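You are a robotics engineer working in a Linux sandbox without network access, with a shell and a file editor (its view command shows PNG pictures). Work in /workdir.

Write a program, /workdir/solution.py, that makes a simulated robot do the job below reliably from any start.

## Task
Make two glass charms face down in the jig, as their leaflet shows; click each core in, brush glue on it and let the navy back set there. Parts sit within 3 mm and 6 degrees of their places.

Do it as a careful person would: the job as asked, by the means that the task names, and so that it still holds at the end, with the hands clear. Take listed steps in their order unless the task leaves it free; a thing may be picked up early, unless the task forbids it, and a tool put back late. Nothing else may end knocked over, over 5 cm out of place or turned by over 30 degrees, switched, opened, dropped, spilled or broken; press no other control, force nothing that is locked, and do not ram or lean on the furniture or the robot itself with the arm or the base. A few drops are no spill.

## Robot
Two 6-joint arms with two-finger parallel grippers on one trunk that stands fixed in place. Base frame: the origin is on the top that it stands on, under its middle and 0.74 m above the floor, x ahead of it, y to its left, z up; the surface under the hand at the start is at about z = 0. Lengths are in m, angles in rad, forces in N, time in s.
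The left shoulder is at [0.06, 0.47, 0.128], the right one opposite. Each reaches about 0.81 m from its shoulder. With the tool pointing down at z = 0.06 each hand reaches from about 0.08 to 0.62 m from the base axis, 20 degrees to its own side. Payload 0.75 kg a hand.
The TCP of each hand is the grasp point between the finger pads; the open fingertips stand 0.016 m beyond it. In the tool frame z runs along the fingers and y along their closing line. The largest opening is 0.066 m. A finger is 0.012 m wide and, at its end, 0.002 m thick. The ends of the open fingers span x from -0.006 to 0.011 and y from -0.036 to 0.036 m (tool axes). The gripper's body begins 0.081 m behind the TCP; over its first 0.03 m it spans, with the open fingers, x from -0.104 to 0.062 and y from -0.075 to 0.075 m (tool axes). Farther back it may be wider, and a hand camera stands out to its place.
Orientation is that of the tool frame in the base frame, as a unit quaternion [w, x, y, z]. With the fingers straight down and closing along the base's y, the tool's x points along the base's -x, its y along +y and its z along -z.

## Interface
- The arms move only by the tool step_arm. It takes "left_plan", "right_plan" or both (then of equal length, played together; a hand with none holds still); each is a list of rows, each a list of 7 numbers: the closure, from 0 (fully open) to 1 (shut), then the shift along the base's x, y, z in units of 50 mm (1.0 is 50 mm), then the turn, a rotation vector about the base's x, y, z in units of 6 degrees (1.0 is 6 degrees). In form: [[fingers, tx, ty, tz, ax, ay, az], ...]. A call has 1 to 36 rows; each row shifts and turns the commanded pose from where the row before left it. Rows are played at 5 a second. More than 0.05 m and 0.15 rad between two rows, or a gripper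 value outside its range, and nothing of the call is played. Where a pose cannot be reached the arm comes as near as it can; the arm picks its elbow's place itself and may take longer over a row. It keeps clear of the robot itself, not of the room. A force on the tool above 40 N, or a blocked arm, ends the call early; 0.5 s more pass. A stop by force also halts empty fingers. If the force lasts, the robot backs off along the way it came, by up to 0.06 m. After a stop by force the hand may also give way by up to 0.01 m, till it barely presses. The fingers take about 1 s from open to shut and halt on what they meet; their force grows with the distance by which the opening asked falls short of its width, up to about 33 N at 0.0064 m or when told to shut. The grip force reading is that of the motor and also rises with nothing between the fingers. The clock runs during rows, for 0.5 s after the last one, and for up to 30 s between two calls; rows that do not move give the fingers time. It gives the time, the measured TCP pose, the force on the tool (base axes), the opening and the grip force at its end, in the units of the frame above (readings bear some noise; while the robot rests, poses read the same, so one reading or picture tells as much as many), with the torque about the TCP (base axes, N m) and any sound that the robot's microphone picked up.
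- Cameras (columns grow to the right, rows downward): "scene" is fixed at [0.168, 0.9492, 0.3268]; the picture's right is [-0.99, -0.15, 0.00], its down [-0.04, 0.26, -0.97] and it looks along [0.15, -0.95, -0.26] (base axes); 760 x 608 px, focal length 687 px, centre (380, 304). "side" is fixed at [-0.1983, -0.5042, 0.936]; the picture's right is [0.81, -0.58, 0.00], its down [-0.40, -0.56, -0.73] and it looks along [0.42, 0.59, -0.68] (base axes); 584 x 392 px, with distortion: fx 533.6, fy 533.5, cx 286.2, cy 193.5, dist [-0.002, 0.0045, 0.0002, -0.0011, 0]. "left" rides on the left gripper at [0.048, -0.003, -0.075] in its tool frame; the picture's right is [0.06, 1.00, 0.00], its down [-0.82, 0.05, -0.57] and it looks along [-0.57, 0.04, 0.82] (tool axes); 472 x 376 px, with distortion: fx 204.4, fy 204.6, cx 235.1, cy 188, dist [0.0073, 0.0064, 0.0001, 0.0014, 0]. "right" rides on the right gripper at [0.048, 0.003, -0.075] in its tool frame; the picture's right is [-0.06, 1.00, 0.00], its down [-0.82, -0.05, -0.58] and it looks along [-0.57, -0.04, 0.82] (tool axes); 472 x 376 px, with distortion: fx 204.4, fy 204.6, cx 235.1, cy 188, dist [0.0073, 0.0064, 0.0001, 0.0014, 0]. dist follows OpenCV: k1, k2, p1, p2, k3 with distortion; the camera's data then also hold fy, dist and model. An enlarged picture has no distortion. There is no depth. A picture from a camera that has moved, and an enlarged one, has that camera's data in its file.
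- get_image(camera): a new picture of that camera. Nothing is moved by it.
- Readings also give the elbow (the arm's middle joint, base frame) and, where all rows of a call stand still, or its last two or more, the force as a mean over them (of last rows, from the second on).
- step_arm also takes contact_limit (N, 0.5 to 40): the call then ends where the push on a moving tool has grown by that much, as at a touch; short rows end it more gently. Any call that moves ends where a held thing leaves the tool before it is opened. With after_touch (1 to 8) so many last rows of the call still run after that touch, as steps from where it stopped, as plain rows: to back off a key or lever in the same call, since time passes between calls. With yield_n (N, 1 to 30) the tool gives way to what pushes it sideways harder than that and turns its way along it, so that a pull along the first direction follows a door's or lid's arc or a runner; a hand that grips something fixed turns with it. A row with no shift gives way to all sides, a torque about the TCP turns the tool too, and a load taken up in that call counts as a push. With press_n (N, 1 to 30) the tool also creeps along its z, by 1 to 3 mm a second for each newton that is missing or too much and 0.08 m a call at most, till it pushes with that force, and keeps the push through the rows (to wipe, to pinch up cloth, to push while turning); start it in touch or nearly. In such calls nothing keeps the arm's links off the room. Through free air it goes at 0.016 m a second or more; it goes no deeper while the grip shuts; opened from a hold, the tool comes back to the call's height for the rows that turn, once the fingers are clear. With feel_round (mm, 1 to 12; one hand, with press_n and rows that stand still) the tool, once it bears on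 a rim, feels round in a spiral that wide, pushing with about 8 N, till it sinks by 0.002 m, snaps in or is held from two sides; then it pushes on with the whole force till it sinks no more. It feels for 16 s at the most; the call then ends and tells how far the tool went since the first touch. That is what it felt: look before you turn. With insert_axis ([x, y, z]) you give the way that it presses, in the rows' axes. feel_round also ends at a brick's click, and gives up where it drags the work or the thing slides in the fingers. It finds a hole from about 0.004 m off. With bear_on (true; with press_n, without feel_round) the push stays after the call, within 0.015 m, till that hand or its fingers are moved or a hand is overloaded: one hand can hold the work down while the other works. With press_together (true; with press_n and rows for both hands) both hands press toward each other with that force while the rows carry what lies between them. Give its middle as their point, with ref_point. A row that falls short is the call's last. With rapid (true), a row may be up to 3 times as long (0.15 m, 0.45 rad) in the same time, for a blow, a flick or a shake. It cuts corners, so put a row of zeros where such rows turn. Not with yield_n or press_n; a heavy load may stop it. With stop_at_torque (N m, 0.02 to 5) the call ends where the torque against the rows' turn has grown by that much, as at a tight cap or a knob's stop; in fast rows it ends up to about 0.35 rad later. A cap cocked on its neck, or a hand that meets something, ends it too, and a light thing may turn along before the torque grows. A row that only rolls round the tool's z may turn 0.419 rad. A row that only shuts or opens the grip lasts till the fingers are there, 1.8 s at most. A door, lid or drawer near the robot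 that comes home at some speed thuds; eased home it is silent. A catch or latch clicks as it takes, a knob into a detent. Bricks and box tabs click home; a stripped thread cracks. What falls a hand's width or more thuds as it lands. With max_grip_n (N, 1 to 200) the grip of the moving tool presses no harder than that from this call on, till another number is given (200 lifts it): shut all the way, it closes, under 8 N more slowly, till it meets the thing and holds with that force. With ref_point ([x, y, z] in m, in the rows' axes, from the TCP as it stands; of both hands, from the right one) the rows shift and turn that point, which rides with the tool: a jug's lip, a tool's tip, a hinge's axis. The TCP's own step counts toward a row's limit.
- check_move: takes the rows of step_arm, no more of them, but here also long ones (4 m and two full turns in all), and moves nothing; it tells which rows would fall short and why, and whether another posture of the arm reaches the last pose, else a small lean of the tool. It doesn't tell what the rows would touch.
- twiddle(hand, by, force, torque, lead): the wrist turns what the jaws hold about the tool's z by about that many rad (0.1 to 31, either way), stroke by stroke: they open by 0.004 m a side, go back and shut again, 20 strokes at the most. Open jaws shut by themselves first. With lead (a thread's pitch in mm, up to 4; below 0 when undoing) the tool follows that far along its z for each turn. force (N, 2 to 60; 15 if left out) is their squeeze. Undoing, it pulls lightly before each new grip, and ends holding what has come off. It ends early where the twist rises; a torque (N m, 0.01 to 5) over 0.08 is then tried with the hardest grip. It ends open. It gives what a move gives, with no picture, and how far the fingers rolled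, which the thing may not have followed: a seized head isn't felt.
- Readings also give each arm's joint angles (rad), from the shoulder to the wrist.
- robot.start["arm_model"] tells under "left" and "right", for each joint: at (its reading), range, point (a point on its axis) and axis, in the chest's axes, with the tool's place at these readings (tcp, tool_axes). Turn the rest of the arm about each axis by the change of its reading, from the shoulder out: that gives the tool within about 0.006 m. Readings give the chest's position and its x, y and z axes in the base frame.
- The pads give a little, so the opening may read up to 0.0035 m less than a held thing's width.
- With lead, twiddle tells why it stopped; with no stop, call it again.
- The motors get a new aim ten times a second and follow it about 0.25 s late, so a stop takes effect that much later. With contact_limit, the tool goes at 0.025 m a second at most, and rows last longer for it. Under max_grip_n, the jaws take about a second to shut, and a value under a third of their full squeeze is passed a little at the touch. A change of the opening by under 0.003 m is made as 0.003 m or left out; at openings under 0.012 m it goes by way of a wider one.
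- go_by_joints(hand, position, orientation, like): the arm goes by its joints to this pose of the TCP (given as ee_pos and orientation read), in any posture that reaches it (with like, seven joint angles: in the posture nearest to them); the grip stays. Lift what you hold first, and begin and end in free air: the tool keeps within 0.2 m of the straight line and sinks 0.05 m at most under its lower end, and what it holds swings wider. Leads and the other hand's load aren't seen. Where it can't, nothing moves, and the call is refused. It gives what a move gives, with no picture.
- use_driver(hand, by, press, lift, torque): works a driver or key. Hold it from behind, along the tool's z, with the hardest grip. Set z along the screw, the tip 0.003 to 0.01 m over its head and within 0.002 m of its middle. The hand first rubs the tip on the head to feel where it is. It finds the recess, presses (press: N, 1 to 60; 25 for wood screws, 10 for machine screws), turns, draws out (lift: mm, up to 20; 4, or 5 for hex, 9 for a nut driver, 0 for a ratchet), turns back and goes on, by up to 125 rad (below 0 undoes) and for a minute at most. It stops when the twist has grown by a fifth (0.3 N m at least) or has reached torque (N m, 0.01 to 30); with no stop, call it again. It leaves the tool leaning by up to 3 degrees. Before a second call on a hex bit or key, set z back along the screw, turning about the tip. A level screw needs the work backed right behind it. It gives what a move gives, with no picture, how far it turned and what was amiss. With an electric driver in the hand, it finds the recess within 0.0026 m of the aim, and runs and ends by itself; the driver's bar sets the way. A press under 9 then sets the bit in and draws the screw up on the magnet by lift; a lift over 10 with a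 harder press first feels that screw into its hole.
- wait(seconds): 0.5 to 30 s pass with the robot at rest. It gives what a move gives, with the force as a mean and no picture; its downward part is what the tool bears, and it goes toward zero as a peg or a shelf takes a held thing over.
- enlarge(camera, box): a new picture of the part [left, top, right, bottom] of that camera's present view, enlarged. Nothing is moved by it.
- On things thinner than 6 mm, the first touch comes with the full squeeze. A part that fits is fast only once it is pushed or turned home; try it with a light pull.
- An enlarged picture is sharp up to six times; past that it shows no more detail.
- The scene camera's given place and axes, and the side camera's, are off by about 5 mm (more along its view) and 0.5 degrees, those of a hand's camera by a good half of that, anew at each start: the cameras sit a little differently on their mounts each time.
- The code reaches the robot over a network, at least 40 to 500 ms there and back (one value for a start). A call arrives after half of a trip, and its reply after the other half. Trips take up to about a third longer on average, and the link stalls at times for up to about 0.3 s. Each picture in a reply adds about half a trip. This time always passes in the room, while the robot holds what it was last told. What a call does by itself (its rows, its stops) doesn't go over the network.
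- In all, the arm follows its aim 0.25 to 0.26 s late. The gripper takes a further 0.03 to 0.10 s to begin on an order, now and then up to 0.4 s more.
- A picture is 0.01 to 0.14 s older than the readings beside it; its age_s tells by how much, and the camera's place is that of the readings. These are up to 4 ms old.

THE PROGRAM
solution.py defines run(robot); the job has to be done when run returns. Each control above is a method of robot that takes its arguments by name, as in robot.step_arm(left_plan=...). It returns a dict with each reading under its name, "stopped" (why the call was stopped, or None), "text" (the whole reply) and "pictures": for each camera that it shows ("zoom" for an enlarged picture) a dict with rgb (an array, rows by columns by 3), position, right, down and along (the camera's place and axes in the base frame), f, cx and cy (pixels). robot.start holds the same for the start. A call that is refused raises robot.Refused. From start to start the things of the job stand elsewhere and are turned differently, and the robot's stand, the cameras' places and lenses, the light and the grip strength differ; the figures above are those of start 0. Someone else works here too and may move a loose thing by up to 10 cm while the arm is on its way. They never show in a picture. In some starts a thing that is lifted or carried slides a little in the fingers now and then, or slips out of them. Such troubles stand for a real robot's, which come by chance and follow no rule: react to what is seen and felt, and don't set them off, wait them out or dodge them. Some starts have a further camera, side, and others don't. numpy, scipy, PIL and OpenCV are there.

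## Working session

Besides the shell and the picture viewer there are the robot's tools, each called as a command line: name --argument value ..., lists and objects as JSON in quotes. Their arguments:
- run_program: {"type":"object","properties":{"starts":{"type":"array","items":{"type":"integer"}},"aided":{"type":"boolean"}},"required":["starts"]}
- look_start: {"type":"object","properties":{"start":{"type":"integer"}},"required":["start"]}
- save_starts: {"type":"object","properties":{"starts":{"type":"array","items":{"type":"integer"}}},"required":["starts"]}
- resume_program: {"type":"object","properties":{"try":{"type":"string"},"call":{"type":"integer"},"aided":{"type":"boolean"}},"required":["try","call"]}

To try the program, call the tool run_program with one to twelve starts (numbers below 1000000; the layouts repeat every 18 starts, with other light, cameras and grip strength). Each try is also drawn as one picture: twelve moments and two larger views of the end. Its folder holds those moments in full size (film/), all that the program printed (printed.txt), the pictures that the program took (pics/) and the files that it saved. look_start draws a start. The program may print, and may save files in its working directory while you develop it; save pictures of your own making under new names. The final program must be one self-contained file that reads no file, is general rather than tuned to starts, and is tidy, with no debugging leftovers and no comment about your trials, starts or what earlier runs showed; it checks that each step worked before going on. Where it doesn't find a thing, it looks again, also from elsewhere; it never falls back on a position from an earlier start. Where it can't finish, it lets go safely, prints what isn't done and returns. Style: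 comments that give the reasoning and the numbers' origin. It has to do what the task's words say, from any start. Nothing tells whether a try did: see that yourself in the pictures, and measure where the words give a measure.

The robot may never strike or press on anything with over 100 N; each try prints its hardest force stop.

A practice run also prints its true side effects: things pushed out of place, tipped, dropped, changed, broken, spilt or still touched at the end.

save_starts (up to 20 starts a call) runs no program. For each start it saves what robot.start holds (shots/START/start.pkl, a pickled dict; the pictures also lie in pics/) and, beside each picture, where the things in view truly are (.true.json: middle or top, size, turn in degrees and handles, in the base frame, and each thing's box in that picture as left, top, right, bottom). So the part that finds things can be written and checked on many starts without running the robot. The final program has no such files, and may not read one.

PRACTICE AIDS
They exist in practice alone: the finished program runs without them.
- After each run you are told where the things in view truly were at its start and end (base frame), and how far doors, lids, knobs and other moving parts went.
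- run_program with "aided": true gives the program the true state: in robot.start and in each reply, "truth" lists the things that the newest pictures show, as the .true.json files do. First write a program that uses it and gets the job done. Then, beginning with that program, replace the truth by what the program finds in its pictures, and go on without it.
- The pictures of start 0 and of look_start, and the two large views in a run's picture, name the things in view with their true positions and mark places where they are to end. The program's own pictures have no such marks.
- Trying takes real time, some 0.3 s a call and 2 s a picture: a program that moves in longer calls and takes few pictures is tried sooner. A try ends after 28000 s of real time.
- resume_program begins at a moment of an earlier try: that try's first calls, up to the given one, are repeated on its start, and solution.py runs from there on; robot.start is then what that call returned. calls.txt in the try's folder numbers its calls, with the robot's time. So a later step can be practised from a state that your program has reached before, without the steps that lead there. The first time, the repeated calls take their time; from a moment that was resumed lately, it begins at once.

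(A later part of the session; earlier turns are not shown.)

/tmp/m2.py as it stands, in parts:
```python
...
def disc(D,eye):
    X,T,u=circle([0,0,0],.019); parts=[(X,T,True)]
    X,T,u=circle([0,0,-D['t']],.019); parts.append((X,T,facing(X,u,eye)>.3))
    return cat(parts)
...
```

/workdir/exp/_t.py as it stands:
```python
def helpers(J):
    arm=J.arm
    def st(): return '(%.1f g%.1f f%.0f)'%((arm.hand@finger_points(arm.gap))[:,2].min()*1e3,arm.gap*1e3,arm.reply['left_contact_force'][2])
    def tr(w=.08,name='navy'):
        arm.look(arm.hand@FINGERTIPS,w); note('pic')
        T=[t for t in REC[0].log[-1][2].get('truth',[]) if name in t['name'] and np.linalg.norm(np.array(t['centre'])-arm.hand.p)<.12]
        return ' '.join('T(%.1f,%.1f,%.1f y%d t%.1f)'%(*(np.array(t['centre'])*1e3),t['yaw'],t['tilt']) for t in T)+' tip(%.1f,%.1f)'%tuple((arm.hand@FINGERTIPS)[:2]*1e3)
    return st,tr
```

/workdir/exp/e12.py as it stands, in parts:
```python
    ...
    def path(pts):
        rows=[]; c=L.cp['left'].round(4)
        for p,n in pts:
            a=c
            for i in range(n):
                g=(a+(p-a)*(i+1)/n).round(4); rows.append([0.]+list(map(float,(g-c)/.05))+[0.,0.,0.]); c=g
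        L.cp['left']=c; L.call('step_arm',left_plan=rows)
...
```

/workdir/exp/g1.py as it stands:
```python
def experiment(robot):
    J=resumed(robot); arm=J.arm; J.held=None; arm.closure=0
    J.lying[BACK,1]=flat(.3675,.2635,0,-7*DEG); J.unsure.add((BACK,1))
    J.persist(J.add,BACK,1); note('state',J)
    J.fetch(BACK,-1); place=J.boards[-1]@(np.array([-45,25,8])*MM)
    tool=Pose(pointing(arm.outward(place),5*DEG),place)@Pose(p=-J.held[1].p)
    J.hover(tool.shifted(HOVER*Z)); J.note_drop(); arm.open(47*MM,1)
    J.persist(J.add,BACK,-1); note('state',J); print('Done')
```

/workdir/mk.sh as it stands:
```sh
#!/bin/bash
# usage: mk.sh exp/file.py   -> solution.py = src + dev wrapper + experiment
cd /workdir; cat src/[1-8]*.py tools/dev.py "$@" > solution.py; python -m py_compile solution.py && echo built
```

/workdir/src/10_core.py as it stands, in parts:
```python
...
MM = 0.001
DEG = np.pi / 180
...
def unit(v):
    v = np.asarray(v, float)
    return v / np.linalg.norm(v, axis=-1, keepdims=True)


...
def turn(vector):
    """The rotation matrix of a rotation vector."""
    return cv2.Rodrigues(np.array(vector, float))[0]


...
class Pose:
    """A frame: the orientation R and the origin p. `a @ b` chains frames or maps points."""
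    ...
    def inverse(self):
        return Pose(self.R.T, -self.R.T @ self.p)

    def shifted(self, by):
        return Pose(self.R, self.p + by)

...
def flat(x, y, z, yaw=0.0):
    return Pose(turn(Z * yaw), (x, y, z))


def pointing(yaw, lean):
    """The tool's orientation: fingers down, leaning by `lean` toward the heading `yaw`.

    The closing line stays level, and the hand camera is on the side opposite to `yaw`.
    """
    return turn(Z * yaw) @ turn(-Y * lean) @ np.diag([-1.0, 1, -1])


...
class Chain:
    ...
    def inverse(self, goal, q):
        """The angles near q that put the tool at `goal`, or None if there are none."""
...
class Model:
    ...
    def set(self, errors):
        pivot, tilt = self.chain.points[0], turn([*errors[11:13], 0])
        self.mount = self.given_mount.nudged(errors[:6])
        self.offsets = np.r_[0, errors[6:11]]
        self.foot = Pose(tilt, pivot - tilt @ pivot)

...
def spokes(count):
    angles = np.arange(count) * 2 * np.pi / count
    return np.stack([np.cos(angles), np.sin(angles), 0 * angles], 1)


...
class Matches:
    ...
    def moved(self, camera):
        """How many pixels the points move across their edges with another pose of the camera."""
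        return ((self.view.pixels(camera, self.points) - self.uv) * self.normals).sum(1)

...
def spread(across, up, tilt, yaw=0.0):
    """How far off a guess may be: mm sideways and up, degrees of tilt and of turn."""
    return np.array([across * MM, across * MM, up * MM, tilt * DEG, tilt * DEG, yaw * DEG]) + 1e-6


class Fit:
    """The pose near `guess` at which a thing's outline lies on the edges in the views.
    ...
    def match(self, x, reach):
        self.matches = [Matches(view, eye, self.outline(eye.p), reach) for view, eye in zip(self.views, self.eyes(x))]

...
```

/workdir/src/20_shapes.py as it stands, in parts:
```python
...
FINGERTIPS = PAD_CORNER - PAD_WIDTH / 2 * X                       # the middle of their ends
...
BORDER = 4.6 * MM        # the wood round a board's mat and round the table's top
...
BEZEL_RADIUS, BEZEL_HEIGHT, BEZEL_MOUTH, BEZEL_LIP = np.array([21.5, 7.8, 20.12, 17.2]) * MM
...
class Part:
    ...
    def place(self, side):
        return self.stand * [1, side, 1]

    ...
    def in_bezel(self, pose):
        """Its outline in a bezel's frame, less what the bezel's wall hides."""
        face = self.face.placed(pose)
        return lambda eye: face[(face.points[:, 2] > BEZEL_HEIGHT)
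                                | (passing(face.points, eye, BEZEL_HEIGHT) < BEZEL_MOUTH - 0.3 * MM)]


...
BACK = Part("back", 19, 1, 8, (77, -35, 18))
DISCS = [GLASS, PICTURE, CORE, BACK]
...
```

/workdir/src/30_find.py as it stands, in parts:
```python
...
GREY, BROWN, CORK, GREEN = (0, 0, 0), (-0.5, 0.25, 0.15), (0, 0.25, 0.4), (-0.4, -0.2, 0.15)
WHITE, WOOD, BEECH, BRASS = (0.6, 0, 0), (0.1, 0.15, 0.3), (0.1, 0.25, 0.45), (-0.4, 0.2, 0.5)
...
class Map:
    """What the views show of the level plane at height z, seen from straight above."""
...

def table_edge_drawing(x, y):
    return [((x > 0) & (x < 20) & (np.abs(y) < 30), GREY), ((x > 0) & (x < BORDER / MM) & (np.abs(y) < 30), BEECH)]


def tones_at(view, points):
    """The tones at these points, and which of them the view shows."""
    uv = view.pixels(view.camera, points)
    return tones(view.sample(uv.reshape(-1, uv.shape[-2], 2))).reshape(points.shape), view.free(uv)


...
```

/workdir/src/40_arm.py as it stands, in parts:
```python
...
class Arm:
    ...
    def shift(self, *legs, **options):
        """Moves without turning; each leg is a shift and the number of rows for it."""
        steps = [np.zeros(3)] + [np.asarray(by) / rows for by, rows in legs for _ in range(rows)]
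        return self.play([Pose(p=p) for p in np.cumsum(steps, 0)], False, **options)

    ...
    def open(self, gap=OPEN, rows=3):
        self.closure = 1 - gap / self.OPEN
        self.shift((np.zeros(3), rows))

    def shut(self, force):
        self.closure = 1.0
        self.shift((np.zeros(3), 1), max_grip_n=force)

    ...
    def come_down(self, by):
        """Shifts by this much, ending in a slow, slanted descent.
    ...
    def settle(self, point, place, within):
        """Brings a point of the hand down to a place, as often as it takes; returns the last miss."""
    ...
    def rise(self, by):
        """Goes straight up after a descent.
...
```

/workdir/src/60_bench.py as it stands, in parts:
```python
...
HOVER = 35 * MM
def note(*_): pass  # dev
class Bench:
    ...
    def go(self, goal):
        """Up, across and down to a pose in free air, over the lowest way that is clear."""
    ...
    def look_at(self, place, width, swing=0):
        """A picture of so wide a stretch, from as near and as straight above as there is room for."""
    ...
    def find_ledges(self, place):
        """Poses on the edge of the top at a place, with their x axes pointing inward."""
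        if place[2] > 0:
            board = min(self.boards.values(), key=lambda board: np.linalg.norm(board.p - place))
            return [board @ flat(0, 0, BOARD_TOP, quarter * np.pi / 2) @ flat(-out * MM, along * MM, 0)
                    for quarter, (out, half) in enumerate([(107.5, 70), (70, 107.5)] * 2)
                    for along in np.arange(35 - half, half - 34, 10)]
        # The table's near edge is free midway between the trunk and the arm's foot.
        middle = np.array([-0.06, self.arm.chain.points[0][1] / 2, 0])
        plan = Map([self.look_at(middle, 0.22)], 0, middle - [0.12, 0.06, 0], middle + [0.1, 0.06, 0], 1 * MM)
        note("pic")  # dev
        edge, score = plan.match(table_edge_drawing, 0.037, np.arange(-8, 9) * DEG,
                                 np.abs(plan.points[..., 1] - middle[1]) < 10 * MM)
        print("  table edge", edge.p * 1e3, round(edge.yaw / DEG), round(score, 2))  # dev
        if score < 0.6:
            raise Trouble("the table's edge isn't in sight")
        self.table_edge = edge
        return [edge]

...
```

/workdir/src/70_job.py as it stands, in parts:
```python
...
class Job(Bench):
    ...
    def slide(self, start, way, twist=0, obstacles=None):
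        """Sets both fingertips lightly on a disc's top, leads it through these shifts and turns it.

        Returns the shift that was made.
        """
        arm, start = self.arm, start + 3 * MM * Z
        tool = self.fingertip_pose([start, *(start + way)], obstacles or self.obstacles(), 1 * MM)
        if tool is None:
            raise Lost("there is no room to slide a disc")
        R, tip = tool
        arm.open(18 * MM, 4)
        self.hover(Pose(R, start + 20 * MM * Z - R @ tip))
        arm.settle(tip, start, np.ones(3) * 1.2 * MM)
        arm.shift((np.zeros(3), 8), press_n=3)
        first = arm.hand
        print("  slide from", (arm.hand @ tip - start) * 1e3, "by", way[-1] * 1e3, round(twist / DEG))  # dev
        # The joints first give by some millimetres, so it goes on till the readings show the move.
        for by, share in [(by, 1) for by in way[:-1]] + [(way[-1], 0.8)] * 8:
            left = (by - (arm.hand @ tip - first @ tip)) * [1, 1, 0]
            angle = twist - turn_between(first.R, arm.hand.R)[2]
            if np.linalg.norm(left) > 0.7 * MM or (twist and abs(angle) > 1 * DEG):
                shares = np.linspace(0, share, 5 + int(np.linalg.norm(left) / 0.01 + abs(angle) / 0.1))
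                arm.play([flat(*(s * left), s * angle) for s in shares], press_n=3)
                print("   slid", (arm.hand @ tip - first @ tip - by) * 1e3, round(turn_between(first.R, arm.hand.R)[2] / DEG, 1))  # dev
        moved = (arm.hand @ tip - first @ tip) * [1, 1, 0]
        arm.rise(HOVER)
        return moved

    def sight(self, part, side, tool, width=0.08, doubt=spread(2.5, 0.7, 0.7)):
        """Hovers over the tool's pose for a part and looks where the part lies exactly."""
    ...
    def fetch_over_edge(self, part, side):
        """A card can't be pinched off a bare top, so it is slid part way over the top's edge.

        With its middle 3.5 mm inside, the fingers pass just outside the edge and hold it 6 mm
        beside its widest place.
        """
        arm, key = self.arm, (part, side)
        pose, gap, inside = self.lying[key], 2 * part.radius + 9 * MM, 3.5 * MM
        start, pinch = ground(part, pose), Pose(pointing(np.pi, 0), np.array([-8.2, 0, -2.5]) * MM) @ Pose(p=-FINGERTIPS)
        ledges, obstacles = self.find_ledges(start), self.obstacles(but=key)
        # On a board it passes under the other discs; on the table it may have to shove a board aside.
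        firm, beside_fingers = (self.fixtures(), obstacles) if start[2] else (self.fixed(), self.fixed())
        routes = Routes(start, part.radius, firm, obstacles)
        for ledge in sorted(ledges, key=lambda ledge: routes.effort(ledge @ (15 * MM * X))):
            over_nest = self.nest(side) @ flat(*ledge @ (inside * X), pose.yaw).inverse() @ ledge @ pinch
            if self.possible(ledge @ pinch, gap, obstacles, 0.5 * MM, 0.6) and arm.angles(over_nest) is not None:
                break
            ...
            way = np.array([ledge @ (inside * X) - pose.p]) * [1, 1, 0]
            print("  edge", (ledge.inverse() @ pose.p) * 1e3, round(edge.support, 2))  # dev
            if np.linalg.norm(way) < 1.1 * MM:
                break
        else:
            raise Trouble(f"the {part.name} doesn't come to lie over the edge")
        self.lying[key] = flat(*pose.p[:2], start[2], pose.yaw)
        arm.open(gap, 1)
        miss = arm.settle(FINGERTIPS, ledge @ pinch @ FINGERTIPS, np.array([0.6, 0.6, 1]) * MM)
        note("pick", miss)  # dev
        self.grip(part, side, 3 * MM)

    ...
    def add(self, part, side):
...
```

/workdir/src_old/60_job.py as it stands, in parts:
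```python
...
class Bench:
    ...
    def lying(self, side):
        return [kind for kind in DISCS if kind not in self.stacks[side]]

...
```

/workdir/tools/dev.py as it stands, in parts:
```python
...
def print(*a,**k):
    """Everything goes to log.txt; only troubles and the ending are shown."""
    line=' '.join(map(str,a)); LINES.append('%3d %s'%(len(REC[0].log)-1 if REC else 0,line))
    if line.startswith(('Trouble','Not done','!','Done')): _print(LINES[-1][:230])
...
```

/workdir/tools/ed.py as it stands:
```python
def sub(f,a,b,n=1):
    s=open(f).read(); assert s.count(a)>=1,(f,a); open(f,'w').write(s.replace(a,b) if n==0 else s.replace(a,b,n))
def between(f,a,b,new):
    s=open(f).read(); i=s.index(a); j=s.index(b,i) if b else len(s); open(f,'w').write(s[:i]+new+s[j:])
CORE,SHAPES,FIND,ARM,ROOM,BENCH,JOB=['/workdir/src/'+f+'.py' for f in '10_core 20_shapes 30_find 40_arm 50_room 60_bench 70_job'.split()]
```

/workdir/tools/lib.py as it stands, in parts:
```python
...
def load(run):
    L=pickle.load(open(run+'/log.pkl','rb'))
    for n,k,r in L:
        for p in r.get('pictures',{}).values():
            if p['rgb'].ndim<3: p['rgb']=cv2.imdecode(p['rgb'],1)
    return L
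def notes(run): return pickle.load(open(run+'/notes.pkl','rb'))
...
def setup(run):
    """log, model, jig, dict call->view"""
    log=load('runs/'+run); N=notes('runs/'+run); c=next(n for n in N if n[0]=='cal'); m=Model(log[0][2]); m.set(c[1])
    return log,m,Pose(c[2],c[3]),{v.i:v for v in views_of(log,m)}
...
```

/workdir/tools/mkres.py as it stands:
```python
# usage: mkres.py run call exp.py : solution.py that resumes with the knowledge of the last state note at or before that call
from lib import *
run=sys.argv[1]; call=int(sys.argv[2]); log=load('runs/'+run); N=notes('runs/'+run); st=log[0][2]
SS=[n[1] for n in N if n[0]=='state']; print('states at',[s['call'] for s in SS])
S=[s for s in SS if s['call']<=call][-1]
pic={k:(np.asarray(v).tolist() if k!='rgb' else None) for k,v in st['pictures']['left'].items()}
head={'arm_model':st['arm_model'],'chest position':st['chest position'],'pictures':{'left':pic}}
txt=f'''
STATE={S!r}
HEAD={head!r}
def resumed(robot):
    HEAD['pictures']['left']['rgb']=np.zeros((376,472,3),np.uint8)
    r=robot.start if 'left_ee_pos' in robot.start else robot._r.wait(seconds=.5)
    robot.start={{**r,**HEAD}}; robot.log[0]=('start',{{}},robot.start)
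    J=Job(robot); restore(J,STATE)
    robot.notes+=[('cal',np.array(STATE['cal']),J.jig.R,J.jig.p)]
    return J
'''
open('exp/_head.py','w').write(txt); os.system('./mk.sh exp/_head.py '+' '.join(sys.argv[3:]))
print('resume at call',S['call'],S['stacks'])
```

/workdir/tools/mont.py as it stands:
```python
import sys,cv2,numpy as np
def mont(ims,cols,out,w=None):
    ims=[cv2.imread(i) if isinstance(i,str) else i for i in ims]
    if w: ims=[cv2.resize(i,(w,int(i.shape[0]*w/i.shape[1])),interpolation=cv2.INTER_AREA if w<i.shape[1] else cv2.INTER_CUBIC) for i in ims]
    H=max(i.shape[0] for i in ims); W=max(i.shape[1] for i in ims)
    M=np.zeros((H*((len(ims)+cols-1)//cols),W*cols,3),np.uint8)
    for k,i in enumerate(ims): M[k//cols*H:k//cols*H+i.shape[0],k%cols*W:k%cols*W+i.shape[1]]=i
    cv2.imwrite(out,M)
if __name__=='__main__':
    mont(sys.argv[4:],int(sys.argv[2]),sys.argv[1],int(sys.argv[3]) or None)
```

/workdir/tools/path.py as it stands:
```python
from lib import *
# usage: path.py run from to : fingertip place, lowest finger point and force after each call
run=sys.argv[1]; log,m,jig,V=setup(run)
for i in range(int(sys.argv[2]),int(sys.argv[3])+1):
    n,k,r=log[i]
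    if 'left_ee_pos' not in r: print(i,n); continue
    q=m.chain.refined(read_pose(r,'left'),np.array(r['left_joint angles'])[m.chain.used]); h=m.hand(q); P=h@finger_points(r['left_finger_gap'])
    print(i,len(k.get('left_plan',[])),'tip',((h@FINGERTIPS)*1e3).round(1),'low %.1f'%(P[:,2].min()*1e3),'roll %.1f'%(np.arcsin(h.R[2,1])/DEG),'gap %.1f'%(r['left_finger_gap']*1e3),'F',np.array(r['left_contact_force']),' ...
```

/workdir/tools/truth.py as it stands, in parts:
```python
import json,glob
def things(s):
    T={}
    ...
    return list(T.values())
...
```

```bash
cd /workdir && cat runs/043_start11/log.txt | cut -c1-130 | awk '!/slid \[/ || NR%3==0' | head -70; python tools/path.py 043_start11 128 139
```

```text
  4   examine back [368.78 262.64  -1.75] 1 0.93 [0.07 0.07 0.24 0.16]
  4   print 0.82
  6   table edge [-95. 244.   0.] -1 0.87
 13   slide from [-0.55  0.08 -0.97] by [-448.78  -18.91    0.  ] 0
 15    slid [ 0.48 -0.8  -0.15] -0.1
 18    slid [-0.35  0.63 -0.23] -0.0
 21    slid [ 0.27 -0.19 -0.13] 0.0
 24    slid [-1.38  1.   -0.16] -0.1
 27    slid [ 3.52 -3.85 -0.19] 0.0
 30    slid [-0.36  0.44 -0.35] -0.2
 33    slid [-0.19 -0.17 -0.3 ] -0.0
 36    slid [ 0.71 -0.55 -0.36] -0.0
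 39    slid [-0.94  0.22  0.06] -0.0
 42    slid [-0.82  3.09  0.43] 0.1
 45    slid [-0.1   0.2   0.34] -0.3
 48    slid [-1.15 -0.22  0.46] 0.1
 51    slid [1.19 0.09 0.71] -0.1
 65 board 1 [-0.76  0.24 -0.  ] 0
 65 board -1 [ 0.74  1.19 -0.  ] 0
 71 back 1 [-2.63  0.71 -0.45] 0.92 yaw 179 lean 0
 71   edge [11.74 -0.1  -0.45] 1.0
 79   slide from [ 0.08 -0.31 -1.96] by [-8.24  0.17  0.  ] 0
 82    slid [ 0.17  0.86 -0.03] -0.2
 85    slid [-1.48 -0.04  0.01] -0.0
 93 back 1 [-0.41  0.25 -0.66] 0.97 yaw 180 lean 0
 93   edge [ 1.85 -0.   -0.66] 1.0
100   slide from [-0.3   0.28 -1.72] by [ 1.65 -0.01  0.  ] 0
101    slid [-1.65  0.01 -0.1 ] 0.0
104    slid [-1.04 -0.24 -0.09] 0.0
107    slid [ 0.26 -0.34  0.02] 0.2
113 back 1 [ 2.24  0.23 -0.64] 0.94 yaw 180 lean 0
113   edge [ 5.93  0.   -0.64] 1.0
121   slide from [-0.94 -0.22 -1.64] by [-2.43  0.02  0.  ] 0
124    slid [0.59 0.78 0.01] -0.0
132 back 1 [-0.27 -0.03 -0.37] 0.96 yaw 180 lean 0
132   edge [ 3.65 -0.   -0.37] 1.0
137 Trouble: the hand rests on something.
143   examine back [-91.07 244.89  -1.11] 1 0.94 [0.07 0.09 0.24 0.18]
143   print 0.84
145   table edge [-94. 225.   0.] -5 0.37
145 Trouble: the table's edge isn't in sight.
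147   table edge [-94. 225.   0.] -5 0.37
147 Trouble: the table's edge isn't in sight.
149   table edge [-153.  244.    0.] -8 0.38
149 Trouble: the table's edge isn't in sight.
151   table edge [-94. 225.   0.] -5 0.38
151 Trouble: the table's edge isn't in sight.
153   table edge [-94. 225.   0.] -5 0.37
153 Trouble: the table's edge isn't in sight.
153 !                        ~~~~~~~~~~~~~~~~^^^^^^^
  File "solution.py", line 1302, in find_ledges
    raise Trouble("the table's edge isn't in sight")
<run_path>.Trouble: the table's edge isn't in sight

Traceback (most recent call last):
  File "solution.py", line 1943, in run
    try: experiment(rec)
         ~~~~~~~~~~^^^^^
  File "solution.py", line 1988, in experiment
    J.persist(J.add,BACK,1); note('state',J)
    ~~~~~~~~~^^^^^^^^^^^^^^
  File "solution.py", line 1439, in persist
    raise trouble
  File "solution.py", line 1430, in persist
    return step(*arguments)
  File "solution.py", line 1782, in add
    self.fetch(part, side)
    ~~~~~~~~~~^^^^^^^^^^^^
  File "solution.py", line 1596, in fetch
    return self.fetch_over_edge(part, side)
128 2 tip [-87.4 242.7  39.5] low 39.3 roll 0.2 gap 65.9 F [ 0.5  0.4 -7.9] q   
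129 11 tip [-92.9 242.4  48.5] low 47.9 roll -0.8 gap 65.9 F [ 3.7  5.4 -3.7] q   
130 1 tip [-95.5 240.9  48.2] low 47.8 roll 0.4 gap 65.9 F [-0.8 -1.   5.3] q   
131 20 tip [-93.2 243.   31.6] low 31.1 roll 0.7 gap 65.9 F [-0.1 -1.6  6.8] q   
132 enlarge
133 1 tip [-92.8 243.4  30.8] low 30.5 roll 0.6 gap 45.8 F [-1.  -1.4  4.9] q   
134 20 tip [-103.6  244.9    5.4] low 5.1 roll 0.4 gap 45.8 F [0.9 0.  5.6] q   
135 20 tip [-102.1  244.3   -2.8] low -3.0 roll 0.4 gap 45.8 F [-2.6 -2.5  5.6] q   
136 20 tip [-102.8  245.5   -2.7] low -3.0 roll 0.5 gap 48.1 F [ 0.8 -1.3  6.4] q   
137 20 tip [-101.4  247.6    0.9] low 0.8 roll 0.1 gap 47.9 F [ 3.8  5.1 28.3] q   
138 8 tip [-101.9  246.3   32.4] low 31.9 roll 0.8 gap 46.0 F [ 0.2  0.3 -9.2] q   
139 2 tip [-102.8  245.4   34.3] low 33.8 roll 0.7 gap 65.9 F [-0.1  0.9 -8.5] q   
```

```bash
cd /workdir && cat > exp/f8.py <<'E'
def experiment(robot):
    J=resumed(robot); arm=J.arm; J.held=None; part=BACK; key=(BACK,1); arm.closure=0; st,tr=helpers(J); J.lying.pop(key,None)
    card=np.array([-.0911,.2449,0])
    arm.open(47*MM,2); p=card+np.array([-16,0,1.5])*MM
    miss=arm.settle(FINGERTIPS,p,np.array([.7,.7,1])*MM); print('! at',miss*1e3,st())
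    arm.shift((-4*MM*Z,8)); print('! down',st(),tr())
    arm.shut(4); print('! shut',st())
    arm.rise(HOVER); print('! risen',st(),tr())
    J.go(Pose(pointing(np.pi,0),(.2,.25,.06))); print('! carried',st(),tr())
    for k in range(3): arm.come_down(np.zeros(3)); arm.shift((np.zeros(3),30)); print('! held',st(),tr())
E
python tools/mkres.py 032_start11 400 exp/_t.py exp/f8.py
```

```text
built
states at [38, 38, 67, 96, 118, 147, 172, 194, 216, 224, 249, 257, 289, 312, 321, 332]
resume at call 332 {1: 4, -1: 4}
```

resume_program --try "043_start11" --call 488 --aided true

```text
start 11: the program ran to its end; ended at 1211 s after 19 calls; force stops 0; side effects: none; picture: runs/044_start11/film.png
truly, at the start (base frame, m): brass bezel middle [0.248, 0.277, 0.004], turned -47.0 degrees; glass cabochon middle [0.247, 0.465, 0.018], turned -100.0 degrees; picture disc middle [0.313, 0.382, 0.019], turned -100.0 degrees; navy card back middle [0.383, 0.369, 0.019], turned -100.0 degrees; brass bezel middle [0.385, 0.131, 0.004], turned 32.0 degrees; glass cabochon middle [0.241, -0.089, 0.018], turned -90.0 degrees; picture disc middle [0.321, -0.02, 0.019], turned -90.0 degrees; navy card back middle [0.393, -0.02, 0.019], turned -90.0 degrees; inked core middle [0.325, 0.451, 0.02], turned -100.0 degrees; inked core middle [0.321, -0.09, 0.02], turned -90.0 degrees; album page middle [0.375, -0.463, 0.017], turned -90.0 degrees; album page middle [0.375, -0.551, 0.017], turned -90.0 degrees; album front cover middle [0.375, -0.375, 0.018], turned -90.0 degrees; album leaflet middle [0.559, -0.375, 0.133], turned -90.0 degrees; page board middle [0.375, -0.375, 0.008], turned -90.0 degrees; nut board middle [0.245, -0.525, 0.004], turned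 -90.0 degrees
truly, at the end (base frame, m): brass bezel middle [0.294, 0.2, 0.024], turned -88.0 degrees; navy card back middle [-0.091, 0.246, 0.001], turned -102.0 degrees; brass bezel middle [0.295, 0.123, 0.024], turned -78.0 degrees; navy card back middle [0.394, -0.019, 0.019], turned -90.0 degrees; inked core middle [0.285, 0.2, 0.026], turned -91.0 degrees; inked core middle [0.285, 0.121, 0.026], turned -86.0 degrees; album page middle [0.375, -0.463, 0.017], turned -90.0 degrees; album page middle [0.375, -0.551, 0.017], turned -90.0 degrees; album front cover middle [0.375, -0.375, 0.018], turned -90.0 degrees; album leaflet middle [0.559, -0.375, 0.133], turned -90.0 degrees; page board middle [0.375, -0.375, 0.008], turned -90.0 degrees; left layer board middle [0.314, 0.417, 0.009], turned -100.0 degrees; nut board middle [0.245, -0.525, 0.004], turned -90.0 degrees; album page middle [0.375, -0.287, 0.017], turned -90.0 degrees; album back cover middle [0.235, -0.375, 0.012], turned -90.0 degrees; sample charm middle [0.398, 0.437, 0.014], turned -100.0 degrees
  3 ! at [ 0.13 -0.39  0.68] (0.6 g45.8 f5)
  5 ! down (-2.4 g45.8 f6) T(-99.0,246.0,1.0 y-96 t0.0) tip(-107.2,245.0)
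  6 ! shut (-4.5 g0.0 f2)
  8 ! risen (32.5 g0.0 f-9) T(-91.0,246.0,1.0 y-102 t0.0) tip(-106.6,246.2)
 10 ! carried (49.1 g0.0 f-3)  tip(200.6,245.0)
 13 ! held (56.2 g0.0 f4)  tip(200.0,245.6)
 16 ! held (56.2 g0.0 f3)  tip(199.4,244.8)
 19 ! held (56.0 g0.0 f4)  tip(199.0,244.9)
```

```bash
cd /workdir && cat > /tmp/e.py <<'E'
from ed import *
sub(JOB,'''            if np.linalg.norm(left) > 0.7 * MM or (twist and abs(angle) > 1 * DEG):
''','''            if left @ unit(by) > 0.7 * MM or np.linalg.norm(left) > 2 * MM or (twist and abs(angle) > 1 * DEG):
''')
sub(JOB,"np.array([-8.2, 0, -2.5]) * MM","np.array([-8.4, 0, -3]) * MM")
sub(JOB,'''        miss = arm.settle(FINGERTIPS, ledge @ pinch @ FINGERTIPS, np.array([0.6, 0.6, 1]) * MM)
''','''        miss = arm.settle(FINGERTIPS, ledge @ pinch @ FINGERTIPS + 5 * MM * Z, np.array([0.55, 0.55, 1]) * MM)
        arm.shift(((miss[2] - 4.5 * MM) * Z, 8))
''')
sub(JOB,"hold it 6 mm\n        beside its widest place.","hold it\n        6 to 7 mm beside its widest place. From 10 mm on they would squeeze it away.")
sub(BENCH,'''        plan = Map([self.look_at(middle, 0.22)], 0, middle - [0.12, 0.06, 0], middle + [0.1, 0.06, 0], 1 * MM)
        note("pic")  # dev
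        edge, score = plan.match(table_edge_drawing, 0.037, np.arange(-8, 9) * DEG,
                                 np.abs(plan.points[..., 1] - middle[1]) < 10 * MM)
''','''        plan = Map([self.look_at(middle, 0.22)], 0, middle - [0.12, 0.09, 0], middle + [0.1, 0.09, 0], 1 * MM)
        note("pic")  # dev
        edge, score = plan.match(table_edge_drawing, 0.06, np.arange(-8, 9) * DEG,
                                 np.abs(plan.points[..., 1] - middle[1]) < 2 * MM)
''')
between(FIND,"def table_edge_drawing","def tones_at(",'''def table_edge_drawing(x, y):
    """The top and its border, to both sides of where a disc may lie."""
    beside = (np.abs(y) > 25) & (np.abs(y) < 55) & (x > 0)
    return [(beside & (x < 20), GREY), (beside & (x < BORDER / MM), BEECH)]


''')
E
PYTHONPATH=tools python /tmp/e.py; python tools/mkres.py 032_start11 400 exp/g1.py
```

```text
built
states at [38, 38, 67, 96, 118, 147, 172, 194, 216, 224, 249, 257, 289, 312, 321, 332]
resume at call 332 {1: 4, -1: 4}
```

resume_program --try "032_start11" --call 356 --aided true

```text
start 11: the program ran to its end; ended at 1517 s after 328 calls; force stops 0; side effects: none; picture: runs/045_start11/film.png
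truly, at the start (base frame, m): brass bezel middle [0.248, 0.277, 0.004], turned -47.0 degrees; glass cabochon middle [0.247, 0.465, 0.018], turned -100.0 degrees; picture disc middle [0.313, 0.382, 0.019], turned -100.0 degrees; navy card back middle [0.383, 0.369, 0.019], turned -100.0 degrees; brass bezel middle [0.385, 0.131, 0.004], turned 32.0 degrees; glass cabochon middle [0.241, -0.089, 0.018], turned -90.0 degrees; picture disc middle [0.321, -0.02, 0.019], turned -90.0 degrees; navy card back middle [0.393, -0.02, 0.019], turned -90.0 degrees; inked core middle [0.325, 0.451, 0.02], turned -100.0 degrees; inked core middle [0.321, -0.09, 0.02], turned -90.0 degrees; album page middle [0.375, -0.463, 0.017], turned -90.0 degrees; album page middle [0.375, -0.551, 0.017], turned -90.0 degrees; album front cover middle [0.375, -0.375, 0.018], turned -90.0 degrees; album leaflet middle [0.559, -0.375, 0.133], turned -90.0 degrees; page board middle [0.375, -0.375, 0.008], turned -90.0 degrees; nut board middle [0.245, -0.525, 0.004], turned -90.0 degrees
truly, at the end (base frame, m): brass bezel middle [0.294, 0.2, 0.024], turned -88.0 degrees; navy card back middle [0.279, 0.2, 0.028], turned -16.0 degrees; brass bezel middle [0.295, 0.123, 0.024], turned -78.0 degrees; navy card back middle [0.394, -0.019, 0.019], turned -90.0 degrees; inked core middle [0.285, 0.2, 0.026], turned -91.0 degrees; inked core middle [0.285, 0.121, 0.026], turned -86.0 degrees; album page middle [0.375, -0.463, 0.017], turned -90.0 degrees; album page middle [0.375, -0.551, 0.017], turned -90.0 degrees; album front cover middle [0.375, -0.375, 0.018], turned -90.0 degrees; album leaflet middle [0.559, -0.375, 0.133], turned -90.0 degrees; page board middle [0.375, -0.375,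 0.008], turned -90.0 degrees; left layer board middle [0.314, 0.417, 0.009], turned -100.0 degrees; hanger packet middle [0.27, 0.71, 0.009], turned -86.0 degrees; nut board middle [0.245, -0.525, 0.004], turned -90.0 degrees; album page middle [0.375, -0.287, 0.017], turned -90.0 degrees; album back cover middle [0.235, -0.375, 0.012], turned -90.0 degrees
111 Trouble: the held thing has left the fingers.
248 Trouble: the held thing has left the fingers.
328 !     ~~~~~~~~~~~^^^^^^^^^^^^
  File "solution.py", line 1381, in search
    raise Lost(f"the {SIDE_NAMES[side]} {part.name} is nowhere to be seen")
<run_path>.Lost: the left back is nowhere to be seen
```

```bash
cd /workdir && cat runs/045_start11/log.txt | cut -c1-130 | grep -v "slid \[" | sed -n 7,62p; python tools/path.py 045_start11 103 112;  python tools/path.py 045_start11 240 249
```

```text
 71 back 1 [-2.5   0.39 -0.58] 0.9 yaw 179 lean 0
 71   edge [12.37 -0.12 -0.58] 1.0
 78   slide from [-0.96 -0.44 -1.76] by [-8.87  0.19  0.  ] 0
 87 back 1 [-1.42  0.06 -0.59] 0.96 yaw 180 lean 0
 87   edge [ 1.85  0.   -0.59] 1.0
 94   slide from [-1.14 -0.89 -1.47] by [ 1.65 -0.02  0.  ] 0
104 back 1 [ 0.42  0.52 -0.6 ] 0.97 yaw 180 lean 0
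104   edge [ 3.31 -0.   -0.6 ] 1.0
108    pick [-0.02 -0.42  0.15]
111 Trouble: the held thing has left the fingers.
117   examine back [248.89 194.53   9.46] 26 0.4 [0.15 0.14 0.06 0.04]
117   print 0.21
129 board 1 [-0.23 -0.42  0.  ] 0
129 board -1 [ 0.35 -0.24 -0.  ] 0
131   ring [300.46 107.75  11.  ] 0.77
135   examine back [294.11 117.36  25.96] 28 0.88 [0.73 0.8  0.05 0.19]
135   print 0.16
135   ring [302.56 188.95   3.  ] 0.71
139   examine back [292.39 197.36  27.27] 30 0.99 [0.64 0.76 0.04 0.15]
139   print 0.13
139   ring [310.26 100.75   3.  ] 0.49
141   ring [301.2 205.7   3. ] 0.59
145   examine back [292.34 198.05  26.96] 34 1.0 [0.72 0.84 0.05 0.15]
145   print 0.19
145   ring [269.  156.7   3. ] 0.38
147   ring [222.8 172.7   3. ] 0.56
151   examine back [222.78 170.62  -1.9 ] 2 0.89 [0.06 0.08 0.22 0.12]
151   print 0.96
153   table edge [-95. 236.   0.] -1 0.82
161   slide from [-0.27  0.11 -1.12] by [-302.78   65.11    0.  ] 0
200 board 1 [ 0.12  0.34 -0.  ] 0
200 board -1 [-0.27 -0.03  0.  ] 0
206 back 1 [-1.17 -0.26 -0.62] 0.93 yaw 179 lean 0
206   edge [13.94 -0.13 -0.62] 1.0
213   slide from [-0.3  -1.29 -1.53] by [-10.44   0.21   0.  ] 0
222 back 1 [-1.7   0.34 -0.6 ] 0.96 yaw 180 lean 0
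222   edge [ 2.01  0.   -0.6 ] 1.0
229   slide from [-0.82 -0.39 -1.54] by [ 1.49 -0.01  0.  ] 0
239 back 1 [ 0.47  0.28 -0.35] 0.94 yaw 180 lean 0
239   edge [ 3.69 -0.   -0.35] 1.0
243    pick [ 0.13  0.53 -0.36]
248 Trouble: the held thing has left the fingers.
254   examine back [287.06 180.45   6.9 ] 27 0.58 [0.2  0.36 0.17 0.19]
254   print 0.14
266 board 1 [-0.09 -0.12  0.  ] 0
266 board -1 [0.14 0.32 0.  ] 0
268   ring [295.96 107.21   3.  ] 0.75
272   examine back [293.76 117.51  26.06] 29 0.85 [0.74 0.81 0.05 0.2 ]
272   print 0.19
272   ring [305.76  99.51   3.  ] 0.44
274   ring [307.5 111.2   3. ] 0.54
278   examine back [299.71 111.69  11.36] 30 0.61 [0.7  0.73 0.04 0.35]
278   print 0.21
278   ring [304.7 201.5   3. ] 0.47
280   ring [301.9 188.1  11. ] 0.5
282   ring [315.7 141.3   3. ] 0.29
103 20 tip [-95.5 230.5  34.4] low 34.4 roll 0.0 gap 65.9 F [-0.4 -1.   5.1] q   
104 enlarge
105 1 tip [-96.  230.2  33.9] low 33.7 roll 0.2 gap 48.7 F [0.  0.  3.9] q   
106 20 tip [-103.1  233.7   10.2] low 10.1 roll 0.1 gap 45.8 F [-0.2 -0.8  5.6] q   
107 20 tip [-102.8  234.1    1.9] low 1.8 roll 0.1 gap 45.8 F [-1.  -2.4  5.2] q   
108 8 tip [-103.5  233.2   -2.5] low -2.6 roll 0.1 gap 45.8 F [-1.1 -2.7  5. ] q   
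109 1 tip [-103.2  233.5   -3.8] low -3.9 roll 0.2 gap 34.2 F [-0.2  0.1  3.6] q   
110 8 tip [-102.   234.7   31.9] low 31.7 roll 0.5 gap 34.2 F [-0.3  0.2 -9. ] q   
111 13 tip [244.6 190.7  74.6] low 74.2 roll 1.3 gap 17.2 F [ 0.7 -0.1 -0.4] q  stopped in row 13 (left hand): the held thing left the tool; the commanded pose is now the measured one 
112 1 tip [244.3 190.6  74.6] low 74.1 roll 1.3 gap 25.2 F [ 0.8 -2.6  1.5] q   
240 1 tip [-93.  238.9  29.6] low 29.4 roll 0.4 gap 46.8 F [2.6 2.4 1.2] q   
241 20 tip [-103.2  236.8   10.7] low 10.5 roll 0.3 gap 46.8 F [ 0.7 -1.4  6. ] q   
242 20 tip [-103.1  236.8    2.4] low 2.2 roll 0.3 gap 46.8 F [-0.8 -1.7  5.5] q   
243 8 tip [-104.2  236.4   -2.9] low -3.1 roll 0.2 gap 46.8 F [-1.  -1.6  6.4] q   
244 1 tip [-103.9  237.1   -4.3] low -4.5 roll 0.3 gap 33.2 F [0.1 0.  2.8] q   
245 8 tip [-102.4  239.    32. ] low 31.9 roll 0.2 gap 33.2 F [-1.6  0.1 -8.7] q   
246 23 tip [262.3 159.4  72.1] low 71.2 roll 2.0 gap 33.2 F [-6.1  9.7 -1.7] q   
247 1 tip [269.5 160.5  66.6] low 66.5 roll 0.2 gap 33.2 F [-6.6  8.9 -2.5] q   
248 20 tip [277.1 163.3  68.6] low 68.6 roll 0.1 gap 13.4 F [ 1.1 -0.7  0.6] q  stopped in row 4 (left hand): the held thing left the tool; the commanded pose is now the measured one 
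249 1 tip [276.7 163.   68.7] low 68.6 roll 0.2 gap 21.4 F [ 0.1 -1.5  0.9] q   
```

```bash
cd /workdir && for r in runs/032_* runs/031_* runs/029_*; do echo -n "${r:5} "; grep -E "   held|brush tip moved" $r/log.txt | sed -E 's/.*\[ *([-0-9.]+) +([-0-9.]+) +([-0-9.]+) *\] ([-0-9.]+).*/\1,\3,\4/' | awk -F, '{printf "(%.1f %.1f %.0f)", $1,$2,$3}'; echo; done; python tools/path.py 032_start11 327 333; python tools/path.py 032_start4 103 108; python tools/path.py 031_start7 50 53
```

```text
032_start1 (-0.5 0.4 0)(0.5 -0.0 -0)
032_start10 
032_start11 (-0.5 0.1 -0)(0.1 0.4 -0)(0.2 0.5 2)(-0.4 1.2 -1)(-0.0 0.1 -0)(-0.1 0.3 1)(0.9 -0.4 -1)(0.7 2.2 1)(2.7 2.4 1)(-0.3 0.6 1)(-0.1 1.2 1)
032_start12 (0.2 -0.3 0)
032_start17 (0.7 0.0 0)(0.1 0.1 -0)(0.1 0.6 2)(0.2 0.0 0)(0.3 -0.0 -0)(-0.4 0.3 1)(0.6 -0.8 -1)(-0.3 0.5 -0)(0.3 -0.0 1)(0.2 0.1 1)(-0.4 0.0 1)(-0.4 -0.1 1)(-0.6 0.3 1)
032_start4 (0.2 0.5 0)(0.2 -0.2 0)(0.1 1.3 2)(-3.9 0.1 13)(4.7 -1.7 6)(1.5 -0.6 8)(1.7 0.2 -18)(-0.8 1.7 -1)(-0.6 0.3 -0)(0.2 0.2 0)(0.8 -0.1 -2)(-0.7 0.3 0)(1.5 0.5 1)(0.9 0.1 1)(-0.1 0.5 1)(-0.7 0.4 1)(-1.2 0.9 2)
032_start6 (0.3 0.2 1)
032_start7 (0.4 -0.2 1)
031_start16 (0.6 -0.1 1)(-0.1 -0.1 -0)(0.4 -0.0 1)(0.3 0.1 0)(0.4 0.6 2)(-0.5 0.5 -0)(0.3 -0.2 -0)(0.1 0.3 -0)(0.1 -0.1 2)(-1.3 0.4 0)(0.6 0.5 1)(0.3 0.5 1)(-0.3 -0.2 1)(0.1 0.1 1)(-2.6 1.3 2)
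031_start2 (-0.5 -0.4 1)(-0.8 -0.3 -0)(-0.5 0.7 2)(-0.5 0.9 1)(0.0 0.5 -0)(-0.4 0.4 -0)(0.6 0.0 -2)(-0.4 0.2 -0)(0.4 -0.0 1)(0.1 0.3 1)(-0.4 0.3 1)(-1.0 1.4 -0)(-0.6 -0.1 1)
031_start5 (-1.6 -0.3 1)(0.3 0.2 -0)(0.8 -0.1 -0)(0.5 0.6 2)(-0.2 1.1 1)(0.0 0.1 -0)(-0.1 0.1 1)(0.8 -0.1 -1)(-0.3 0.6 0)(0.9 0.1 1)(2.3 0.0 1)(-3.9 1.4 1)(-0.8 1.1 1)(-3.3 0.6 3)
031_start6 (-0.1 0.2 1)
031_start7 (-0.4 0.3 -0)
031_start8 (-0.1 0.6 -0)(0.0 0.4 0)(0.1 0.4 2)(-0.6 2.1 2)(0.7 0.0 -0)(-0.5 -0.0 -0)(0.4 -0.4 -2)(-0.4 0.3 0)
029_start10 
029_start3 
327 1 tip [395.9 365.2  50.5] low 50.1 roll 0.7 gap 51.0 F [ 2.5 -1.4  4.4] q   
328 20 tip [393.8 366.5  17.7] low 17.3 roll 0.7 gap 51.0 F [0.8 0.8 4.7] q   
329 20 tip [393.6 365.8  17.2] low 16.8 roll 0.7 gap 51.0 F [1.4 0.2 4.5] q   
330 1 tip [393.7 365.3  16.3] low 16.0 roll 0.7 gap 37.2 F [0.2 0.2 6.9] q   
331 8 tip [395.  364.8  52.2] low 51.7 roll 1.1 gap 37.2 F [-0.9 -0.2 -7.7] q   
332 7 tip [330.8 194.5  77.5] low 76.8 roll 2.8 gap 14.5 F [ 0.7  0.7 -1.1] q  stopped in row 7 (left hand): the held thing left the tool; the commanded pose is now the measured one 
333 1 tip [330.8 194.5  77.6] low 76.7 roll 2.8 gap 22.5 F [ 0.3  1.2 -0.7] q   
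103 20 tip [240.4 388.   17.6] low 17.5 roll 0.0 gap 51.5 F [-0.1  0.1  5.4] q   
104 20 tip [239.4 387.5  18.2] low 18.1 roll 0.0 gap 51.5 F [0.2 1.3 5.6] q   
105 1 tip [239.1 387.1  17.7] low 17.6 roll 0.0 gap 37.1 F [-0.3 -0.8  7.3] q   
106 8 tip [239.6 386.6  55.5] low 55.4 roll -0.0 gap 37.1 F [ 2.6  0.2 -8.3] q   
107 9 tip [330.6 268.7  83.8] low 83.5 roll 0.0 gap 21.6 F [ 1.2 -1.1  1.1] q  stopped in row 6 (left hand): the held thing left the tool; the commanded pose is now the measured one 
108 1 tip [330.6 268.9  83.7] low 83.4 roll -0.2 gap 30.0 F [ 0.6 -0.4  1.1] q   
50 20 tip [391.7 242.9   2.2] low 1.6 roll 1.1 gap 56.0 F [0.8 0.2 3.9] q   
51 1 tip [391.3 242.8   1. ] low 0.6 roll 0.9 gap 41.8 F [0.2 1.5 3.8] q   
52 8 tip [392.4 241.4  34.7] low 34.5 roll 0.9 gap 15.0 F [-0.2 -0.5 -0.5] q  stopped in row 8 (left hand): the held thing left the tool; the commanded pose is now the measured one 
53 1 tip [392.3 241.4  34.7] low 34.5 roll 0.9 gap 22.9 F [ 0.5 -1.1  0.7] q   grep: runs/029_start10/log.txt: No such file or directory
grep: runs/029_start3/log.txt: No such file or directory
```

```bash
cd /workdir && cat > exp/f9.py <<'E'
def experiment(robot):
    J=resumed(robot); arm=J.arm; J.held=None; part=BACK; key=(BACK,1); arm.closure=0; st,tr=helpers(J); J.lying.pop(key,None)
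    ledge=flat(-.09475,.2449,0); J.table_edge=ledge; J.lying[key]=flat(-.0911,.2449,0)
    tool=Pose(pointing(np.pi,0),np.array([-.093,.2449,0]))@Pose(p=-FINGERTIPS)
    for k in range(7):
        pose=J.lying[key]; moved=J.slide(pose.p+np.array([8,0,1])*MM,np.array([[-1.3*MM,0,0]])); J.lying[key]=pose.shifted(moved)
        view,pose=J.sight(part,1,tool,.11,spread(2,.7,.3))
        edge=Fit([view],ledge_outline,ledge@Pose(p=(ledge.inverse()@pose.p)*Y),np.array([2*MM,1e-6,1e-6,1e-6,1e-6,1*DEG]),ledge.R)
        print('! inside %.2f moved %.2f'%((edge.pose.inverse()@pose.p)[0]*1e3,moved[0]*1e3),round(pose.slant/DEG,1),tr())
E
python tools/mkres.py 032_start11 400 exp/_t.py exp/f9.py
```

```text
built
states at [38, 38, 67, 96, 118, 147, 172, 194, 216, 224, 249, 257, 289, 312, 321, 332]
resume at call 332 {1: 4, -1: 4}
```

resume_program --try "043_start11" --call 488 --aided true

```text
start 11: the program ran to its end; ended at 1411 s after 108 calls; force stops 0; side effects: glass charm back on the floor; picture: runs/046_start11/film.png
truly, at the start (base frame, m): brass bezel middle [0.248, 0.277, 0.004], turned -47.0 degrees; glass cabochon middle [0.247, 0.465, 0.018], turned -100.0 degrees; picture disc middle [0.313, 0.382, 0.019], turned -100.0 degrees; navy card back middle [0.383, 0.369, 0.019], turned -100.0 degrees; brass bezel middle [0.385, 0.131, 0.004], turned 32.0 degrees; glass cabochon middle [0.241, -0.089, 0.018], turned -90.0 degrees; picture disc middle [0.321, -0.02, 0.019], turned -90.0 degrees; navy card back middle [0.393, -0.02, 0.019], turned -90.0 degrees; inked core middle [0.325, 0.451, 0.02], turned -100.0 degrees; inked core middle [0.321, -0.09, 0.02], turned -90.0 degrees; album page middle [0.375, -0.463, 0.017],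 turned -90.0 degrees; album page middle [0.375, -0.551, 0.017], turned -90.0 degrees; album front cover middle [0.375, -0.375, 0.018], turned -90.0 degrees; album leaflet middle [0.559, -0.375, 0.133], turned -90.0 degrees; page board middle [0.375, -0.375, 0.008], turned -90.0 degrees; nut board middle [0.245, -0.525, 0.004], turned -90.0 degrees
truly, at the end (base frame, m): 
 18 ! inside 2.55 moved -1.37 0.2 T(-101.0,247.0,1.0 y-96 t0.0) tip(-94.6,242.7)
 36 ! inside 1.41 moved -1.03 0.4 T(-102.0,248.0,1.0 y-96 t0.0) tip(-95.1,241.9)
 54 ! inside 0.32 moved -1.03 0.6 T(-103.0,248.0,1.0 y-96 t0.0) tip(-93.6,244.7)
 72 ! inside -1.00 moved -0.82 0.7 T(-104.0,249.0,1.0 y-96 t0.0) tip(-95.5,242.1)
 92 ! inside -1.59 moved -0.61 0.9 T(-105.0,249.0,1.0 y-96 t0.0) tip(-93.6,244.8)
108 ! ^^^^^^^^^^^^^^^^^^^^^^^^^^^^
  File "solution.py", line 1575, in sight
    raise Trouble(f"the {SIDE_NAMES[side]} {part.name} isn't where it was")
<run_path>.Trouble: the left back isn't where it was
```

```bash
cd /workdir && python - <<'E'
import sys; sys.path.insert(0,'tools')
from truth import things
from lib import *
seen=set()
for s in range(18):
    for t in things(s):
        if 'board' in t['name'] and 'layer' in t['name'] and (t['name'],t['yaw']==-90) not in seen: seen.add((t['name'],t['yaw']==-90)); print(t)
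for n,k,r in load('runs/038_start11'):
    for t in r.get('truth',[]):
        if 'layer' in t['name'] and t['name'] not in seen: seen.add(t['name']); print(t)
E
```

```text
{'name': 'left layer board', 'centre': [0.322, 0.383, 0.009], 'size': [0.14, 0.215, 0.018], 'yaw': -118.0, 'tilt': 0, 'foot_top_z': [0.0, 0.018], 'box': [202, -3, 383, 178]}
{'name': 'right layer board', 'centre': [0.276, -0.034, 0.022], 'size': [0.14, 0.215, 0.044], 'yaw': -109.0, 'tilt': 0, 'foot_top_z': [0.0, 0.044]}
{'name': 'right layer board', 'centre': [0.2, -0.036, 0.022], 'size': [0.14, 0.215, 0.044], 'yaw': -90.0, 'tilt': 0, 'foot_top_z': [0.0, 0.044], 'box': [-8, -1, 9, 30]}
{'name': 'left layer board', 'centre': [0.314, 0.417, 0.009], 'size': [0.14, 0.215, 0.018], 'yaw': -100.0, 'tilt': 0, 'foot_top_z': [0.0, 0.018]}
{'name': 'right layer board', 'centre': [0.317, -0.054, 0.022], 'size': [0.14, 0.215, 0.044], 'yaw': -90.0, 'tilt': 0, 'foot_top_z': [0.0, 0.044]}
```

```bash
cd /workdir && cat > /tmp/t.py <<'E'
import sys,time; sys.path.insert(0,'tools')
from lib import *
order=['bezel','glass','picture','core','back']
def hyps(view,bezel,disc):
    seat=Pose(p=disc.seat*Z); out=[Fit([view],disc.in_bezel(seat),bezel,spread(.6,0,0)).support]
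    for s,run,sp in ((1.8,2*disc.radius,.4),(4,.024,1),(7,1e9,1.2)):
        tilt=(BEZEL_HEIGHT+disc.dome/3-disc.seat)/run; z=disc.seat+tilt*disc.radius if s<5 else BEZEL_HEIGHT+disc.dome/3
        out.append(max(Fit([view],disc.in_bezel(Pose(turn(np.cross(h,Z)*tilt),z*Z+s*MM*h)),bezel,spread(sp,.3,0)).support for h in spokes(12)))
    return np.array(out)
def tone(view,bezel,disc):
    t,f=tones_at(view,bezel@(np.array([6,9,12])[:,None,None]*MM*spokes(30)+(disc.seat+disc.height)*Z)); 
    g,f2=tones_at(view,bezel@(np.array([25,27])[:,None,None]*MM*spokes(60)))
    return np.median(t[f],0)-np.median(g[f2],0)
for run in ('031_start2','031_start5','031_start16','032_start17','032_start11','032_start4'):
    log,m,jig,V=setup(run)
    for n in notes('runs/'+run):
        if n[1:2]==('inspect',) and n[3]==1:
            k=order.index(n[2]); v=V[n[0]]; b=Pose(jig.R,n[5]); 
            print(run[4:],n[2].ljust(8),'own',hyps(v,b,DISCS[k-1]) if k else '','next',hyps(v,b,DISCS[k]) if k<4 else '',tone(v,b,DISCS[min(k,3)]))
E
python /tmp/t.py | sort -k2,2 -s
```

```text
Traceback (most recent call last):
  File "/tmp/t.py", line 17, in <module>
    if n[1:2]==('inspect',) and n[3]==1:
       ^^^^^^^^^^^^^^^^^^^^
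ValueError: The truth value of an array with more than one element is ambiguous. Use a.any() or a.all()
```

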